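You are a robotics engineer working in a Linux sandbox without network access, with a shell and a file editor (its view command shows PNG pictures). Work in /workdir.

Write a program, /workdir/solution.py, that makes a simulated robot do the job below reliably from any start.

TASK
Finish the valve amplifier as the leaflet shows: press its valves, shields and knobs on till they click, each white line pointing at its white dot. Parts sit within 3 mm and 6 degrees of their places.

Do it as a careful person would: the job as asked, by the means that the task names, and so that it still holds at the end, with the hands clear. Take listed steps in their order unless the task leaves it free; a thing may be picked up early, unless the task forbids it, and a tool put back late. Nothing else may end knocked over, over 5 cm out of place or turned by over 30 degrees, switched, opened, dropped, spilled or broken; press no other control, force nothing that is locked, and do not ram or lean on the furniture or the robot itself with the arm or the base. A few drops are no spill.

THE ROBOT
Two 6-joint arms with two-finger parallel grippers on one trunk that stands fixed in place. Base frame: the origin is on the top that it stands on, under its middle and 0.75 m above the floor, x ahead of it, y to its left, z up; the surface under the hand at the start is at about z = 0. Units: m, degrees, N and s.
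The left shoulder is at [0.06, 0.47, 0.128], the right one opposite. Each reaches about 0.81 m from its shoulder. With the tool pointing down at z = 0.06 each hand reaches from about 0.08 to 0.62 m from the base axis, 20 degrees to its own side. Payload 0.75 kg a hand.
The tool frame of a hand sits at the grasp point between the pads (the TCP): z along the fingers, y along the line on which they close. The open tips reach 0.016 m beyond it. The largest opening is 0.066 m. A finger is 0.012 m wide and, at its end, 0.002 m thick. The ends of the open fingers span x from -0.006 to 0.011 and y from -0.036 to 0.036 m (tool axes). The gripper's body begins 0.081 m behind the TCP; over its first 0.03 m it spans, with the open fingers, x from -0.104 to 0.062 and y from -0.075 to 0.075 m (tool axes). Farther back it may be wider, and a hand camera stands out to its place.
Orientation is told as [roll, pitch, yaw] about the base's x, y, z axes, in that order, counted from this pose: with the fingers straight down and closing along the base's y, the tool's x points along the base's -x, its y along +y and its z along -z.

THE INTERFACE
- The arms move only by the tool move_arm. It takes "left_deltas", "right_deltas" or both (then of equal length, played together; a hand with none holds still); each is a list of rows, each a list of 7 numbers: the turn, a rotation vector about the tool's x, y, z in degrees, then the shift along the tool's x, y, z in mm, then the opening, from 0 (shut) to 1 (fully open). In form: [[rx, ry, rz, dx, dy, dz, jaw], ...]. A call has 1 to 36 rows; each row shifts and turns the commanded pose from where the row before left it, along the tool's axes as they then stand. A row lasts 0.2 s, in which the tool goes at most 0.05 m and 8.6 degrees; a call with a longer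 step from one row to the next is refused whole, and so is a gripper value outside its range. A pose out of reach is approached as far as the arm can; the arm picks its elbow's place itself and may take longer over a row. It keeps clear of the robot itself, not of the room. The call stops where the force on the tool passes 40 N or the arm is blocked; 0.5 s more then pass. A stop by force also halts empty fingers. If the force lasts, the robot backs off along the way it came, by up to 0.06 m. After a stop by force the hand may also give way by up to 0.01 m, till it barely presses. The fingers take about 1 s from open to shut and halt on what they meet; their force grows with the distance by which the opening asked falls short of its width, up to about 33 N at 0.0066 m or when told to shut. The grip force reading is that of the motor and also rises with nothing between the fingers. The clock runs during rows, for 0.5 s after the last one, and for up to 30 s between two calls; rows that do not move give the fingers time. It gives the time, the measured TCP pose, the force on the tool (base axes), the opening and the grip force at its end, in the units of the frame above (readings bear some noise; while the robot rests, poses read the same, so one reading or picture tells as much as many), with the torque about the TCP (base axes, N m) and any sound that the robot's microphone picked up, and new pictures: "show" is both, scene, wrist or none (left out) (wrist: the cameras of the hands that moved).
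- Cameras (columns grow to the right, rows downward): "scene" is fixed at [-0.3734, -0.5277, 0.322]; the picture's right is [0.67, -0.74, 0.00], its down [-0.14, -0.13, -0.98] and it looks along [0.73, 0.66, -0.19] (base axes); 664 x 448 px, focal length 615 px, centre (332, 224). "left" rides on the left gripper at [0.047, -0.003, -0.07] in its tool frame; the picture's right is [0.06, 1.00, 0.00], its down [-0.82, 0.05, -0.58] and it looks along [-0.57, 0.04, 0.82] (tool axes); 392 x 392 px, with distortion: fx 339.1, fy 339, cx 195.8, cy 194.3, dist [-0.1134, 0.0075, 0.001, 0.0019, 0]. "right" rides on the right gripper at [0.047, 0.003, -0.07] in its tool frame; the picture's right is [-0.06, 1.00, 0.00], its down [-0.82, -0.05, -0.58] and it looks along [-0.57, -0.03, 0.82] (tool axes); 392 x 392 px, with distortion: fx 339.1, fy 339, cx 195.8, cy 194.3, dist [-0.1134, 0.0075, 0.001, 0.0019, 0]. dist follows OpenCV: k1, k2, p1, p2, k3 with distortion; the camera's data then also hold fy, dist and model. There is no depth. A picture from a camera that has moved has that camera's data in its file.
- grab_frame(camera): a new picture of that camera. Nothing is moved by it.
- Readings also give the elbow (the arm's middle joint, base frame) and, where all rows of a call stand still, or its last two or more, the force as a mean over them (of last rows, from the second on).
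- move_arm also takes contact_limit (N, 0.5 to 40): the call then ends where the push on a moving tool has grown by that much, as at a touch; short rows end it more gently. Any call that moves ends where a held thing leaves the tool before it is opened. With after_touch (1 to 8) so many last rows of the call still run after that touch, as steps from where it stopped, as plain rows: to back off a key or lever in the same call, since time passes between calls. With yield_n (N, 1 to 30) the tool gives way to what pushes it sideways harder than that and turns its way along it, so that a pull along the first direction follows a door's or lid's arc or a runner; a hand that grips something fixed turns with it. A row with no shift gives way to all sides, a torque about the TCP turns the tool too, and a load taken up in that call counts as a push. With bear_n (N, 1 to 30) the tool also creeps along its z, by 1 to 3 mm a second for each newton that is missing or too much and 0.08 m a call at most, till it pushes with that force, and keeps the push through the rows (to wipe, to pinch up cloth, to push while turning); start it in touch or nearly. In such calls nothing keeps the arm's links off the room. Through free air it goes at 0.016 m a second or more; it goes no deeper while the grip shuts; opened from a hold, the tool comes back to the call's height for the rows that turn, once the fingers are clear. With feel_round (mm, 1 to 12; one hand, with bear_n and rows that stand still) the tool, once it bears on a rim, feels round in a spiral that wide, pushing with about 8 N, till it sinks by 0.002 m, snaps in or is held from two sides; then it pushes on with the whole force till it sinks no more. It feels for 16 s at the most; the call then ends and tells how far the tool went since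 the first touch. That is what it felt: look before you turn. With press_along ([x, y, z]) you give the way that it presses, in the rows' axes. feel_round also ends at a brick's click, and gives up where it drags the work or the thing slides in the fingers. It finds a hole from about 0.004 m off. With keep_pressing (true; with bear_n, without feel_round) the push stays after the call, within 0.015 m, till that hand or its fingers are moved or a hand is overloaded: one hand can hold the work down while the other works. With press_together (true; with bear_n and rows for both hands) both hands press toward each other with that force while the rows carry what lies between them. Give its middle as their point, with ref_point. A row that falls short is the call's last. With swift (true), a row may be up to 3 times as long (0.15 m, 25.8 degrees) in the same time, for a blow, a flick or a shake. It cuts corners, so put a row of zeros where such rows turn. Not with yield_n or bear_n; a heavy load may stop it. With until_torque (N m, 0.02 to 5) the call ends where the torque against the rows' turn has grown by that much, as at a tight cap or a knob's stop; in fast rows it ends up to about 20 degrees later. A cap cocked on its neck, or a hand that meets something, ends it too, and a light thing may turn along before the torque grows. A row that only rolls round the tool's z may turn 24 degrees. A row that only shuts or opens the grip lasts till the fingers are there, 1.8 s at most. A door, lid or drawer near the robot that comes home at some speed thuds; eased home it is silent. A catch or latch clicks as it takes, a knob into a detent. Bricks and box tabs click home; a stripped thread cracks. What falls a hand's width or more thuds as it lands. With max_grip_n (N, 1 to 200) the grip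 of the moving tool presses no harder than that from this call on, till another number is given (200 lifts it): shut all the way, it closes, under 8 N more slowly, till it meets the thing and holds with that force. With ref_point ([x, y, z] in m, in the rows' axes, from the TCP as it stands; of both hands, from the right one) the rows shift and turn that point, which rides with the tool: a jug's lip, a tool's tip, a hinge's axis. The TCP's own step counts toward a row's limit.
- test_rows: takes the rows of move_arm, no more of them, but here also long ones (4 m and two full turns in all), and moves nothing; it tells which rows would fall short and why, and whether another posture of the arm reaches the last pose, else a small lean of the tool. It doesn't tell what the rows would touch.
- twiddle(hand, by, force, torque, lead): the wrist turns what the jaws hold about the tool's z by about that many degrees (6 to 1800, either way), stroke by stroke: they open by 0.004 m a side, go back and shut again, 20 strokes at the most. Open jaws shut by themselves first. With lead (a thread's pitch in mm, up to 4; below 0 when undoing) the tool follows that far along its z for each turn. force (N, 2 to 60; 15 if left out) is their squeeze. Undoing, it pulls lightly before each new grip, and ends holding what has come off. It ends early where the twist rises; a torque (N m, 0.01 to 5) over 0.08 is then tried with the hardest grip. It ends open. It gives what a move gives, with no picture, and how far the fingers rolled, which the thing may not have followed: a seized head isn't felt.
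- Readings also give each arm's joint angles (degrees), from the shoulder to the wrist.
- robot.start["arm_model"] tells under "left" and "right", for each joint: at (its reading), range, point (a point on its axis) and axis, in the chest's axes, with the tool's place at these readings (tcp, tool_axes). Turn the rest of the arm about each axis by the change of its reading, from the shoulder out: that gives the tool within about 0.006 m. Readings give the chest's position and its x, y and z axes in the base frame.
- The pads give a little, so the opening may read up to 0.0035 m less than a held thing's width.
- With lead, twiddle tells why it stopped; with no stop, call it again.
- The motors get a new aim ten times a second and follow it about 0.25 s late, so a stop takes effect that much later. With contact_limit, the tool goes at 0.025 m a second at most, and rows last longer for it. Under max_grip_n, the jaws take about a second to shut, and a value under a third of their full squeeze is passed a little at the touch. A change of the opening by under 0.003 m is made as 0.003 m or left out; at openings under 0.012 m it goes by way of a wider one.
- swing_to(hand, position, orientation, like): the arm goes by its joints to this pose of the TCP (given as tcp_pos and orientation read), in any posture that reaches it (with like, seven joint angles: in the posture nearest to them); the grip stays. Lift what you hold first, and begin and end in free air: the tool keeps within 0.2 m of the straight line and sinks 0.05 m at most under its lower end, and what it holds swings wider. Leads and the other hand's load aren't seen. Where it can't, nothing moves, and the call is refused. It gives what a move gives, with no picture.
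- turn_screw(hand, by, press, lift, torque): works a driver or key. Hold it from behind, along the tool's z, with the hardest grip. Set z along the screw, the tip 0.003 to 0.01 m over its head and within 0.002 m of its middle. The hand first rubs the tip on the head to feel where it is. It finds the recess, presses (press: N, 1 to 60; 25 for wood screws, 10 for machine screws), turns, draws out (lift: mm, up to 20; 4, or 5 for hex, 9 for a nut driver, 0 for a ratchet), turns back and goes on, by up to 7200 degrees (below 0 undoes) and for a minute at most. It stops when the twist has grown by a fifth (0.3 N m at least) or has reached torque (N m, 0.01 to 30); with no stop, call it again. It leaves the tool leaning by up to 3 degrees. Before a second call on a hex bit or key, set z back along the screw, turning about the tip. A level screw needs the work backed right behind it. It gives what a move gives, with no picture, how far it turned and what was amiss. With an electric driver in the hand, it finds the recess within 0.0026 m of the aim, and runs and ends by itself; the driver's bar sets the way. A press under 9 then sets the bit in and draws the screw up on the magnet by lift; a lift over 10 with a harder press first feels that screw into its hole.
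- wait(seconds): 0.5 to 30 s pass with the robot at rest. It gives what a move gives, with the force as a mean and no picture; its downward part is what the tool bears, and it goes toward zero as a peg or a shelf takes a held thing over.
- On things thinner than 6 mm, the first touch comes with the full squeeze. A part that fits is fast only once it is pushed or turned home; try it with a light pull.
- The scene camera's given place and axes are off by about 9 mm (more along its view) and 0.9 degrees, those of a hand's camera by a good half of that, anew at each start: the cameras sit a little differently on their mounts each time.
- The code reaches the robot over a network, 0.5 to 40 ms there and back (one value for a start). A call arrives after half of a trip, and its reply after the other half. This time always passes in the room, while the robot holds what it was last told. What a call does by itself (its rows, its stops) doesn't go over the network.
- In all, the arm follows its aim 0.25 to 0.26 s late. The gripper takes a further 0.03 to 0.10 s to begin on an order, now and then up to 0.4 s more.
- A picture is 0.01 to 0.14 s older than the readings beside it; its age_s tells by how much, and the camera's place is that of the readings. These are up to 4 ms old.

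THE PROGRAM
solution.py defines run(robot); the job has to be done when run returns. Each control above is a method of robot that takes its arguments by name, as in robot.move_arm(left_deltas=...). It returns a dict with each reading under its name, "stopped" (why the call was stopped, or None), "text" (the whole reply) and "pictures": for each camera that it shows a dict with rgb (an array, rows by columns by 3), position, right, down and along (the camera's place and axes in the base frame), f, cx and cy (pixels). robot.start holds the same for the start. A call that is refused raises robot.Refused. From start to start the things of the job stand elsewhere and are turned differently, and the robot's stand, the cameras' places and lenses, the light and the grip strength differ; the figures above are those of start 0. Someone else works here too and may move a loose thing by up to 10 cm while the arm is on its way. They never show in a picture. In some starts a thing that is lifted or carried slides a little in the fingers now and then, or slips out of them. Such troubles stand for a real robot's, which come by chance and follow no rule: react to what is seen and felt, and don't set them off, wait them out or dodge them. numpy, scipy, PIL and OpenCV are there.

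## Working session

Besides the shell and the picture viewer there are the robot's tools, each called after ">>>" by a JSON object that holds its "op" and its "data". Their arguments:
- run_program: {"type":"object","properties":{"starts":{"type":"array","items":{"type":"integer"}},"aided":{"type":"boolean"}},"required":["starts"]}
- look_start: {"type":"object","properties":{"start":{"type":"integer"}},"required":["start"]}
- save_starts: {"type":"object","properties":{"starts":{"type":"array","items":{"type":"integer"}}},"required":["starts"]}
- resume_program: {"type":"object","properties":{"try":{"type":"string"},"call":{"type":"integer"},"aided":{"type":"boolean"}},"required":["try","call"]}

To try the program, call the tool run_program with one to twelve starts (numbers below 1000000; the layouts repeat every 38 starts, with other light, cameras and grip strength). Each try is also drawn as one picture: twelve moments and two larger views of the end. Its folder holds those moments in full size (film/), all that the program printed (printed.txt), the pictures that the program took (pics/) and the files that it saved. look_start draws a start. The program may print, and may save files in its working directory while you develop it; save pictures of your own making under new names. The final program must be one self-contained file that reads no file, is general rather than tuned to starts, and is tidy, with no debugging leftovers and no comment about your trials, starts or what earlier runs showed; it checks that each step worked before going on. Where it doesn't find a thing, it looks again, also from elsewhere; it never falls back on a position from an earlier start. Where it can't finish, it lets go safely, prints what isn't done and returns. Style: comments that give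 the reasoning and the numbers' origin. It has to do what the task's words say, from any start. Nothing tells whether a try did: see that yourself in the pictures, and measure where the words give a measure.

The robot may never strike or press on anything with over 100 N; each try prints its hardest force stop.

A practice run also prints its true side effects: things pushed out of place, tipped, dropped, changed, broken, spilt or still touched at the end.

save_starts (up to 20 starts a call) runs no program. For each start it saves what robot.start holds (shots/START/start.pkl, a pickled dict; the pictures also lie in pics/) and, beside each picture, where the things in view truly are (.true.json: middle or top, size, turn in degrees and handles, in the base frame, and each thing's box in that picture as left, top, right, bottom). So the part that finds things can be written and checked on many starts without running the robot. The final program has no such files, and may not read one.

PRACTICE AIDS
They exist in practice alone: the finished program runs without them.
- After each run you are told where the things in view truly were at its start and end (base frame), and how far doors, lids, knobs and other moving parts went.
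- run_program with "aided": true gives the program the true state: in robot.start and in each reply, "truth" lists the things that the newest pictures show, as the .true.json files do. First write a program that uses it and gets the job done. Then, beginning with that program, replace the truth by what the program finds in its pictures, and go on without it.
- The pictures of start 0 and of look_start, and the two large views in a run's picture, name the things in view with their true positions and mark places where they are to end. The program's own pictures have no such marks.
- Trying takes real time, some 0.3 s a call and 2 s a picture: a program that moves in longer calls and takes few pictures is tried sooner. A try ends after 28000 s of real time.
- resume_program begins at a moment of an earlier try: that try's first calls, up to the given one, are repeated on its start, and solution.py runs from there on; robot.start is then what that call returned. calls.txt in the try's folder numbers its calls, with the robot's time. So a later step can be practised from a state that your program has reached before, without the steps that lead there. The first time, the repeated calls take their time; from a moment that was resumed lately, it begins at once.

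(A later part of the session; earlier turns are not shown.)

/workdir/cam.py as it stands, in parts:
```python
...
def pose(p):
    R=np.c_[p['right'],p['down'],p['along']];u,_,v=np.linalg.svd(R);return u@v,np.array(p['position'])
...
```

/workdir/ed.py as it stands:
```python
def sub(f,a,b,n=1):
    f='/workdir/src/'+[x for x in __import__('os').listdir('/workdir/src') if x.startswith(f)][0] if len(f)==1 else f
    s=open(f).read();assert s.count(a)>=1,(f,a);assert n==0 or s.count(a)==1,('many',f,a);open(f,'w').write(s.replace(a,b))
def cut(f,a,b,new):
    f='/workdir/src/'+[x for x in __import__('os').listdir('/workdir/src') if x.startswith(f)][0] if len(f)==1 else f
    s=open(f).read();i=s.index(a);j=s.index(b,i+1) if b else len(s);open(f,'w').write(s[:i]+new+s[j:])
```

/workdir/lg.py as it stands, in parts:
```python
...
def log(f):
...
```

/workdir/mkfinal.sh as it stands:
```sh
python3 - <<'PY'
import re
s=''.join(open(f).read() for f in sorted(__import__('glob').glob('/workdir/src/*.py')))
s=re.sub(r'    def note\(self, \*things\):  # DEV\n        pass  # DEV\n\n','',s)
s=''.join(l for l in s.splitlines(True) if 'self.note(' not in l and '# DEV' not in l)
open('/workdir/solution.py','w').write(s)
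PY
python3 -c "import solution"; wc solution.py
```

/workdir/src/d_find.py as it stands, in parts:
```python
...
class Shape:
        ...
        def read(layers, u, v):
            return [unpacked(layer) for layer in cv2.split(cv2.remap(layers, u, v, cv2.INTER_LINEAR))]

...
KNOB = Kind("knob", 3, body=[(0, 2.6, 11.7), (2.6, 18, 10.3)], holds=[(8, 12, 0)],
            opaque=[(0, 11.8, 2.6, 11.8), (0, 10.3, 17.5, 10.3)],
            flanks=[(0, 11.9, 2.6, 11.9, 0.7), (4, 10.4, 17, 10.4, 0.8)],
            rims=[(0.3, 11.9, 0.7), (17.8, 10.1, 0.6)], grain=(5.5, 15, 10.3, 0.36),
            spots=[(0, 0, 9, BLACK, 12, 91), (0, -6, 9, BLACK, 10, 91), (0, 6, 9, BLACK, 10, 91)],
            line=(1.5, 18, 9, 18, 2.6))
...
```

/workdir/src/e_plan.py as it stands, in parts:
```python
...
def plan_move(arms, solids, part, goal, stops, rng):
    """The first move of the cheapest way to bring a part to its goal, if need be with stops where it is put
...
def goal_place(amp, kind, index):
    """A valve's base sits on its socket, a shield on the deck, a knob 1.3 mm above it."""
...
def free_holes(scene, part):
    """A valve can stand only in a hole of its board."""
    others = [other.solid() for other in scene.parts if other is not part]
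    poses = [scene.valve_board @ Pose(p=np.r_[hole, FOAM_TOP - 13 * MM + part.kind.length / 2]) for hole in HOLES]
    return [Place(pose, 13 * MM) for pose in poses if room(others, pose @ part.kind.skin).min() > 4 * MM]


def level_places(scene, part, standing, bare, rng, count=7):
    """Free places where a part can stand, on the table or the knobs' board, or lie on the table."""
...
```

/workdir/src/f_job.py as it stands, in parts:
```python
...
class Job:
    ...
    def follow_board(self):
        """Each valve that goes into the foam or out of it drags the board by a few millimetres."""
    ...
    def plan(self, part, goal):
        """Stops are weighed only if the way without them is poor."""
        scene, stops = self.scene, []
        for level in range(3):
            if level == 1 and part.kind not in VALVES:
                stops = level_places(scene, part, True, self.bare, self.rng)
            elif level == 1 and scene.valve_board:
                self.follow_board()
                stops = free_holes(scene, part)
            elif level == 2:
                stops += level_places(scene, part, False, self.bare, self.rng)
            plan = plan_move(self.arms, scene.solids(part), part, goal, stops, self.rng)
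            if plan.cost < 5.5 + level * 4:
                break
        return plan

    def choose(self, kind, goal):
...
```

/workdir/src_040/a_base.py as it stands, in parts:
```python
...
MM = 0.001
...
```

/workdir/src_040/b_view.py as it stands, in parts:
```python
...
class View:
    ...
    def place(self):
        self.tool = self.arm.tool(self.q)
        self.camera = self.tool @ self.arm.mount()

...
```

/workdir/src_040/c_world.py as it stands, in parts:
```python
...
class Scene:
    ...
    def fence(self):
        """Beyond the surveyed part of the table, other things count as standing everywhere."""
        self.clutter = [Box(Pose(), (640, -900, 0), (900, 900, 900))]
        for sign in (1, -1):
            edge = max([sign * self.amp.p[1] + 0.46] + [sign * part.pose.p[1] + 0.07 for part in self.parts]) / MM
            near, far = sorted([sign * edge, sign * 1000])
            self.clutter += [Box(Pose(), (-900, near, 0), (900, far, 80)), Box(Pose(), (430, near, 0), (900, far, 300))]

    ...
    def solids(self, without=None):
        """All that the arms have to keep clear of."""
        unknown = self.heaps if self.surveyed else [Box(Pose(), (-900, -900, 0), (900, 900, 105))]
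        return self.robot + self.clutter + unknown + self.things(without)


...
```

```bash
cd /workdir; export OMP_NUM_THREADS=1 OPENBLAS_NUM_THREADS=1; cat > t78.py <<'E'
exec(open('lg.py').read())
import time
arms,sc,V=log('runs/043_start192/log.pkl')
for a in arms.values(): a.barred=[]
A=list(arms.values())
for n,at,idx in ((223,(284,-146,16),0),(265,(198,-163,11),1),(285,(186,-227,8),1)):
  sc.parts=V[n].parts;sc.heaps=[];sc.fence()
  part=min(sc.parts,key=lambda p:np.linalg.norm(p.pose.p-np.array(at)*MM));part.lined=True
  goal=goal_place(sc.amp,KNOB,idx)
  for seed in range(3):
    rng=np.random.default_rng(seed);stops=[];o=[]
    for level in range(6):
        t=time.time()
        if level: stops+=level_places(sc,part,level!=2,lambda p:True,rng)
        p=plan_move(A,sc.solids(part),part,goal,stops,rng);o.append('%.1f(%.0fs)'%(p.cost,time.time()-t))
        if p.cost<5.5+level*4: break
    print(n,seed,*o,p.arm and p.arm.side,(p.place.pose.p/MM).round() if p.place else None,flush=True)
E
python3 t78.py
```

```text
223 0 43.6(2s) 17.3(5s) 17.2(5s) 14.5(7s) right [ 157. -141.    9.]
223 1 43.1(2s) 18.6(4s) 18.5(6s) 14.2(7s) right [140.  78.   9.]
223 2 44.7(2s) 11.9(4s) 11.9(6s) right [ 159. -133.    9.]
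265 0 inf(1s) 6840.6(4s) 23.1(5s) 23.1(8s) 23.1(9s) 18.1(11s) right [ 421. -239.   12.]
265 1 inf(1s) 6853.9(5s) 22.4(5s) 22.4(7s) 20.7(9s) right [ 377. -295.   12.]
265 2 inf(1s) 5595.5(4s) 18.5(5s) 18.5(7s) 18.5(9s) right [ 434. -270.   12.]
285 0 25.3(2s) 12.9(4s) 12.9(5s) right [ 298. -205.   17.]
285 1 29.1(2s) 18.5(3s) 18.5(5s) 9.1(7s) right [ 239. -169.   17.]
285 2 21.3(2s) 21.5(5s) 30.0(6s) 11.0(7s) right [ 250. -193.   17.]
```

```bash
cd /workdir; export OMP_NUM_THREADS=1 OPENBLAS_NUM_THREADS=1; python3 - <<'E'
import sys; sys.path.insert(0,'/workdir')
from ed import *
sub('f','''        """Stops are weighed only if the way without them is poor."""
        scene, stops = self.scene, []
        for level in range(3):
            if level == 1 and part.kind not in VALVES:
                stops = level_places(scene, part, True, self.bare, self.rng)
            elif level == 1 and scene.valve_board:
                self.follow_board()
                stops = free_holes(scene, part)
            elif level == 2:
                stops += level_places(scene, part, False, self.bare, self.rng)
            plan = plan_move(self.arms, scene.solids(part), part, goal, stops, self.rng)
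            if plan.cost < 5.5 + level * 4:
                break
        return plan
''','''        """While the best way is poor, ever more stops are weighed: by turns where the part stands and lies."""
        scene, stops, plans = self.scene, [], []
        for level in range(6):
            standing = level % 2 == 1
            if level == 1 and part.kind in VALVES and scene.valve_board:
                self.follow_board()
                stops = free_holes(scene, part)
            elif level > 0 and not (standing and part.kind in VALVES):
                stops += level_places(scene, part, standing, self.bare, self.rng)
            elif level > 0:
                continue
            plans.append(plan_move(self.arms, scene.solids(part), part, goal, stops, self.rng))
            if plans[-1].cost < 5.5 + level * 4:
                break
        return min(plans, key=lambda plan: plan.cost)
''')
E
sed -n '/def plan(self/,/return min(plans/p' src/f_job.py
```

```text
    def plan(self, part, goal):
        """While the best way is poor, ever more stops are weighed: by turns where the part stands and lies."""
        scene, stops, plans = self.scene, [], []
        for level in range(6):
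            standing = level % 2 == 1
            if level == 1 and part.kind in VALVES and scene.valve_board:
                self.follow_board()
                stops = free_holes(scene, part)
            elif level > 0 and not (standing and part.kind in VALVES):
                stops += level_places(scene, part, standing, self.bare, self.rng)
            elif level > 0:
                continue
            plans.append(plan_move(self.arms, scene.solids(part), part, goal, stops, self.rng))
            if plans[-1].cost < 5.5 + level * 4:
                break
        return min(plans, key=lambda plan: plan.cost)
```

```bash
cd /workdir; export OMP_NUM_THREADS=1 OPENBLAS_NUM_THREADS=1; python3 - <<'E'
import sys; sys.path.insert(0,'/workdir')
from ed import *
sub('f','''        """While the best way is poor, ever more stops are weighed: by turns where the part stands and lies."""
        scene, stops, plans = self.scene, [], []
        for level in range(6):
            standing = level % 2 == 1
            if level == 1 and part.kind in VALVES and scene.valve_board:
                self.follow_board()
                stops = free_holes(scene, part)
            elif level > 0 and not (standing and part.kind in VALVES):
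                stops += level_places(scene, part, standing, self.bare, self.rng)
            elif level > 0:
                continue
''','''        """While the best way is poor, ever more stops are weighed, by turns with the part standing and lying.
        Only their board lets valves stand."""
        scene, stops, plans = self.scene, [], []
        for level in range(5):
            if level == 1 and part.kind in VALVES and scene.valve_board:
                self.follow_board()
                stops = free_holes(scene, part)
            elif level > 0:
                stops += level_places(scene, part, level % 2 == 1 and part.kind not in VALVES, self.bare, self.rng)
''')
E
sh mkfinal.sh; grep -n "note\|DEV" solution.py; awk 'length>120' solution.py; python3 -m pyflakes solution.py 2>&1 | head; rm -rf src_044; cp -r src src_044; cp solution.py final_044.py
```

```text
  2274  15406 116277 solution.py
python3.13: No module named pyflakes
```

```bash
cd /workdir; cat src/a_base.py
```

```text
"""Finishes the valve amplifier: two short valves, two tall ones, two shields and three knobs, in the
leaflet's order.

The hands are truly some degrees from where they read, and a valve finds its socket only from about 1.5 mm off.
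So each arm is first calibrated against the marks on the amplifier's deck. All else is then found in the hand
cameras' pictures, by laying outlines over them.

A part is looked at closely before it is taken. One that lies on its side, or can't be held so that the hand
fits between the parts on the deck, is first put down handier. It is then lowered into its place by feel, turned
till its white line points at the dot, and pressed till it is heard to click. After any setback the hand is
emptied and the scene is looked at anew.

Lengths are in m and angles in radians unless they are said to be otherwise.
"""

from collections import Counter, namedtuple

import cv2
import numpy as np
from scipy import ndimage
from scipy.optimize import least_squares
from scipy.spatial.transform import Rotation

MM = 0.001
DEG = np.pi / 180
EX, EY, UP = np.eye(3)
SIDES = ("left", "right")


class Setback(Exception):
    """A step didn't work."""


class Stopped(Setback):
    """The robot broke off a move."""


class Missing(Setback):
    """Something is no longer where it was."""


# --------------------------------------------------------------------------- geometry

def unit(v):
    return v / (np.linalg.norm(v, axis=-1, keepdims=True) + 1e-12)


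def turn(rotvec):
    """The rotation matrix of a rotation vector."""
    return cv2.Rodrigues(np.asarray(rotvec, float))[0]


def turns(axis, angles):
    """The rotation matrices about one axis for an array of angles."""
    cross, angles = np.cross(np.eye(3), axis), np.asarray(angles)[..., None, None]
    return np.eye(3) + np.sin(angles) * cross + (1 - np.cos(angles)) * (cross @ cross)


def turn_of(matrix):
    """The rotation vector of a rotation matrix."""
    return Rotation.from_matrix(matrix).as_rotvec()


def heading(angle):
    return np.stack([np.cos(angle), np.sin(angle), 0.0 * angle], -1)


def wrapped(angle):
    return (angle + np.pi) % (2 * np.pi) - np.pi


def axes_from(z, x):
    """Axes with the given z, and with x as near to the given one as it can be."""
    z = unit(np.asarray(z, float))
    x = x - z * (x @ z)
    if np.linalg.norm(x) < 1e-6:
        x = np.cross(z, [0.48, 0.6, 0.64])
    x = unit(x)
    return np.column_stack([x, np.cross(z, x), z])


class Pose:
    """A rigid placement, or an array of them. pose @ pose chains two, pose @ points places points."""

    def __init__(self, R=np.eye(3), p=(0, 0, 0)):
        self.R, self.p = R, np.array(p, float)

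    def __matmul__(self, other):
        if isinstance(other, Pose):
            return Pose(self.R @ other.R, (self.R @ other.p[..., None])[..., 0] + self.p)
        return np.asarray(other) @ self.R.T + self.p

    def __getitem__(self, index):
        return Pose(self.R[index], self.p[index])

    def inv(self):
        return Pose(self.R.T, -self.R.T @ self.p)

    def local(self, points):
        return (points - self.p) @ self.R

    def shifted(self, by):
        return Pose(self.R, self.p + by)

    def nudged(self, step):
        """Turned about its own origin by step[:3] and shifted by step[3:], along the outer axes."""
        return Pose(turn(step[:3]) @ self.R, self.p + step[3:])

    def toward(self, other, share):
        return self.nudged(share * np.r_[turn_of(other.R @ self.R.T), other.p - self.p])

    def gap(self, other):
        """The distance and the angle to another pose."""
        return np.linalg.norm(self.p - other.p), np.linalg.norm(turn_of(self.R.T @ other.R))


def placed(poses, points):
    """A list of points placed by each of an array of poses."""
    return points @ np.swapaxes(poses.R, -1, -2) + poses.p[..., None, :]


def flat_pose(x, y, yaw, z=0.0):
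    return Pose(turn(UP * yaw), (x, y, z))


def yaw_of(pose):
    return np.arctan2(pose.R[1, 0], pose.R[0, 0])


# --------------------------------------------------------------------------- the arms

# Link lengths as robot.start["arm_model"] gives them.
UPPER_ARM = np.array([0.05955, 0, 0.3])
FOREARM, HAND = 0.3, 0.2
WRIST_TO_TOOL = np.array([[0, 0, 1], [0, 1, 0], [-1, 0, 0.0]])
# The tool's axes at an orientation of zero.
TOOL_DOWN = np.diag([-1.0, 1, -1])
# The joints' ranges less a margin. Past 76 degrees the waist meets the trunk. The elbow, which is straight
# at 11 degrees, and the wrist are kept bent one way, clear of their singular postures.
JOINT_RANGE = np.array([[-60, 74], [-95, 67], [28, 172], [-165, 165], [14, 122], [-169, 169]]) * DEG
PARKED = np.array([0, -30, 100, 0, 105, 0]) * DEG
# How far each joint trails its command through friction, measured by coming at a pose from both sides.
JOINT_LAG = np.array([0.1, 0.55, 0.4, 0.15, 0.15, 0.1]) * DEG
# How far each joint gives under the arm's own weight, for each metre of level lever to the TCP.
JOINT_SAG = np.array([0, 1.87, 1.35, 2.15, 1.39, 0]) * DEG
JOINT_STIFFNESS = np.array([60, 265, 227, 78, 50, 10])
FULL_OPENING = 66 * MM
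NO_ERRORS = np.zeros(17)


class Arm:
    """Kinematics of one arm. Joint angles are always those that the motors read; `errors` holds what
    calibration found between these and the truth: 6 joint offsets, the shoulder's shift (3) and tilt (2),
    and the turn (3) and shift (3) of the camera on its mount."""

    def __init__(self, side, start):
        self.side = side
        self.shoulder = np.add(start["chest position"], start["arm_model"][side]["point"][1])
        self.signs = np.array([-1, 1, 1, -1, 1, -1]) if side == "left" else np.ones(6)
        self.errors = NO_ERRORS
        self.opening, self.trim = FULL_OPENING, np.zeros(6)
        self.command, self.in_step = None, False
        # Postures that the arm has failed to get into.
        self.barred = []
        self.nominal_mount = read_tool(start, side).inv() @ read_camera(start["pictures"][side])

    def links(self, q, errors):
        """Elbow, wrist and tool pose."""
        a = (q + errors[:6]) * self.signs
        upper = turn([*errors[9:11], 0]) @ turn(UP * a[0]) @ turn(EY * a[1])
        fore = upper @ turn(EY * (a[2] - np.pi / 2))
        R = fore @ turn(EX * a[3]) @ turn(EY * a[4]) @ turn(EX * a[5]) @ WRIST_TO_TOOL
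        elbow = self.shoulder + errors[6:9] + upper @ UPPER_ARM
        wrist = elbow + fore[:, 0] * FOREARM
        return elbow, wrist, Pose(R, wrist + R[:, 2] * HAND)

    def elbow(self, q):
        """The elbow's place for an array of postures."""
        a = (q + self.errors[:6]) * self.signs
        return self.shoulder + turns(UP, a[..., 0]) @ turns(EY, a[..., 1]) @ UPPER_ARM

    def tool(self, q):
        return self.links(q, self.errors)[2]

    def tool_as_read(self, q):
        return self.links(q, NO_ERRORS)[2]

    def jacobian(self, q):
        """How the TCP shifts (first three rows) and turns with each joint."""
        moved = [self.tool_as_read(q + 1e-4 * joint) for joint in np.eye(6)]
        here = self.tool_as_read(q)
        return np.array([np.r_[pose.p - here.p, turn_of(pose.R @ here.R.T)] for pose in moved]).T / 1e-4

    def sag(self, q):
        return JOINT_SAG * self.jacobian(q)[2]

    def wind_up(self, q, push):
        """How far the command has to lie beyond the joints for the tool to exert a force and torque."""
        return push @ self.jacobian(q) / JOINT_STIFFNESS

    def mount(self, errors=None):
        """The camera's pose in the tool frame."""
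        return self.nominal_mount.nudged((self.errors if errors is None else errors)[11:])

    def solve(self, pose, errors=None):
        """The joint angles for a tool pose, or for an array of them."""
        errors = self.errors if errors is None else errors
        pose = Pose(turn([*errors[9:11], 0]), self.shoulder + errors[6:9]).inv() @ pose
        x, y, z = np.moveaxis(pose.p - HAND * pose.R[..., 2], -1, 0)
        out, upper = np.hypot(x, y), np.linalg.norm(UPPER_ARM)
        span, crank = np.hypot(out, z), np.arctan2(UPPER_ARM[0], UPPER_ARM[2])
        rise = np.arccos(np.clip((upper ** 2 + span ** 2 - FOREARM ** 2) / (2 * upper * span), -1, 1))
        bend = np.arccos(np.clip((span ** 2 - upper ** 2 - FOREARM ** 2) / (2 * upper * FOREARM), -1, 1))
        waist, lean, elbow = np.arctan2(y, x), np.arctan2(out, z) - rise - crank, bend + crank
        W = turns(-EY, lean + elbow - np.pi / 2) @ turns(-UP, waist) @ pose.R @ WRIST_TO_TOOL.T
        a = [waist, lean, elbow, np.arctan2(W[..., 1, 0], -W[..., 2, 0]), np.arccos(np.clip(W[..., 0, 0], -1, 1)),
             np.arctan2(W[..., 0, 1], W[..., 0, 2])]
        return wrapped(np.stack(a, -1) * self.signs - errors[:6])

    def reach(self, pose, spare=0.0):
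        """The joint angles for a true tool pose, or None if they are not within range by `spare`."""
        q = self.solve(pose)
        return q if range_left(q) > spare else None


def range_left(q):
    return np.minimum(q - JOINT_RANGE[:, 0], JOINT_RANGE[:, 1] - q).min(-1)


def read_tool(reply, side):
    turned = Rotation.from_euler("xyz", reply[side + "_orientation"], degrees=True).as_matrix()
    return Pose(turned @ TOOL_DOWN, reply[side + "_tcp_pos"])


def read_camera(picture):
    return Pose(axes_from(picture["along"], np.asarray(picture["right"])), picture["position"])


class Driver:
    """Sends moves to the robot and keeps its latest readings. Rows count from the commanded pose, which
    the robot doesn't report, so that is tracked here. It also counts how often a part has been heard to
    snap home and to pop out again."""

    def __init__(self, robot):
        self.robot, self.reply, self.snaps, self.pops = robot, robot.start, 0, 0
        self.arms = {side: Arm(side, robot.start) for side in SIDES}
        for arm in self.arms.values():
            self.take_command(arm)

    def receive(self, reply):
        self.reply, heard = reply, str(reply.get("heard", ""))
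        self.snaps += heard.count("snap")
        self.pops += heard.count("pop")

    def joints(self, arm):
        """The TCP reading is finer than the joint readings, so it is used wherever both agree."""
        coarse = np.delete(self.reply[arm.side + "_joint angles"], 2) * DEG
        change = wrapped(arm.solve(read_tool(self.reply, arm.side), NO_ERRORS) - coarse)
        return coarse + change if np.abs(change).max() < 1 * DEG else coarse

    def tool(self, arm):
        return arm.tool(self.joints(arm))

    def width(self, arm):
        return self.reply[arm.side + "_width"]

    def force(self, arm):
        return np.array(self.reply[arm.side + "_ft_force"])

    def take_command(self, arm):
        """A swing to where the arm already is gives it a known command, under which it presses on nothing."""
        q = self.joints(arm)
        arm.command, arm.trim = arm.tool_as_read(q + arm.sag(q)), np.zeros(6)
        orientation = Rotation.from_matrix(arm.command.R @ TOOL_DOWN).as_euler("xyz", degrees=True)
        posture = np.insert(arm.solve(arm.command, NO_ERRORS), 2, 0) / DEG
        try:
            self.receive(self.robot.swing_to(hand=arm.side, position=arm.command.p.tolist(),
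                                             orientation=orientation.tolist(), like=posture.tolist()))
            arm.in_step = True
        except self.robot.Refused:
            # After a stop, the robot's own command is near the pose that it reads.
            arm.command, arm.in_step = read_tool(self.reply, arm.side), False

    def send(self, arm, rows, **options):
        """Plays rows of (turn, shift)."""
        for first in range(0, len(rows), 36):
            batch = np.array(rows[first:first + 36])
            deltas = np.c_[batch, np.full(len(batch), arm.opening / FULL_OPENING)].tolist()
            try:
                self.receive(self.robot.move_arm(**{arm.side + "_deltas": deltas}, **options))
            except self.robot.Refused as refusal:
                raise Stopped(str(refusal)) from refusal
            for row in batch:
                arm.command = arm.command @ Pose(turn(row[:3] * DEG), row[3:] * MM)
            reason = self.reply["stopped"]
            if not reason and ("out of reach" in self.reply["text"] or self.joints(arm)[2] < 13 * DEG):
                reason = "a pose is out of reach"
                arm.barred.append(self.joints(arm))
            if reason:
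                self.take_command(arm)
                raise Stopped(reason)

    def play(self, arm, aims):
        """Commands a list of joint angles as they are, one row each where that is not too long."""
        rows = []
        poses = [arm.command] + [arm.tool_as_read(aim) for aim in aims]
        for a, b in zip(poses, poses[1:]):
            distance, angle = a.gap(b)
            count = int(max(distance / (48 * MM), angle / (8.4 * DEG))) + 1
            for k in range(count):
                step = a.toward(b, k / count).inv() @ a.toward(b, (k + 1) / count)
                rows.append(np.r_[turn_of(step.R) / DEG, step.p / MM])
        self.send(arm, rows)

    def follow(self, arm, path):
        """Moves through a list of joint angles. Each joint is led by its friction lag while it moves;
        the lead is taken back at the end, or the joint would creep on while the robot rests."""
        q = self.joints(arm)
        aims, lead = [], np.zeros(6)
        for goal in path:
            way = goal - q
            lead = np.clip(lead + 3 * way, -JOINT_LAG, JOINT_LAG)
            distance = np.linalg.norm(arm.tool(goal).p - arm.tool(q).p)
            count = int(max(distance / (40 * MM), np.abs(way).max() / (8 * DEG))) + 1
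            aims += [q + way * k / count + lead for k in range(1, count + 1)]
            q = goal
            # What settling has taught holds only nearby.
            arm.trim = arm.trim * np.exp(-distance / 0.15)
        self.play(arm, [aim + arm.sag(aim) + arm.trim for aim in aims + [aims[-1]] * 2 + [q]])

    def settle(self, arm, pose, within=0.6 * MM, tries=5):
        """Corrects the small rest by which the soft joints miss a pose."""
        q = arm.solve(pose)
        for _ in range(tries):
            distance, angle = self.tool(arm).gap(pose)
            if distance + 0.05 * angle < within:
                break
            self.follow(arm, [q])
            arm.trim = np.clip(arm.trim + 0.3 * (q - self.joints(arm)), -0.4 * DEG, 0.4 * DEG)

    def set_opening(self, arm, opening):
        arm.opening = float(np.clip(opening, 0, FULL_OPENING))
        self.send(arm, np.zeros((2, 6)))

    def look(self, arm):
        """A still row lets the arm come to rest and gives a picture together with its readings."""
        self.send(arm, np.zeros((1, 6)), show="wrist")
        return View(arm, self.joints(arm), self.reply["pictures"][arm.side], self.width(arm))
```

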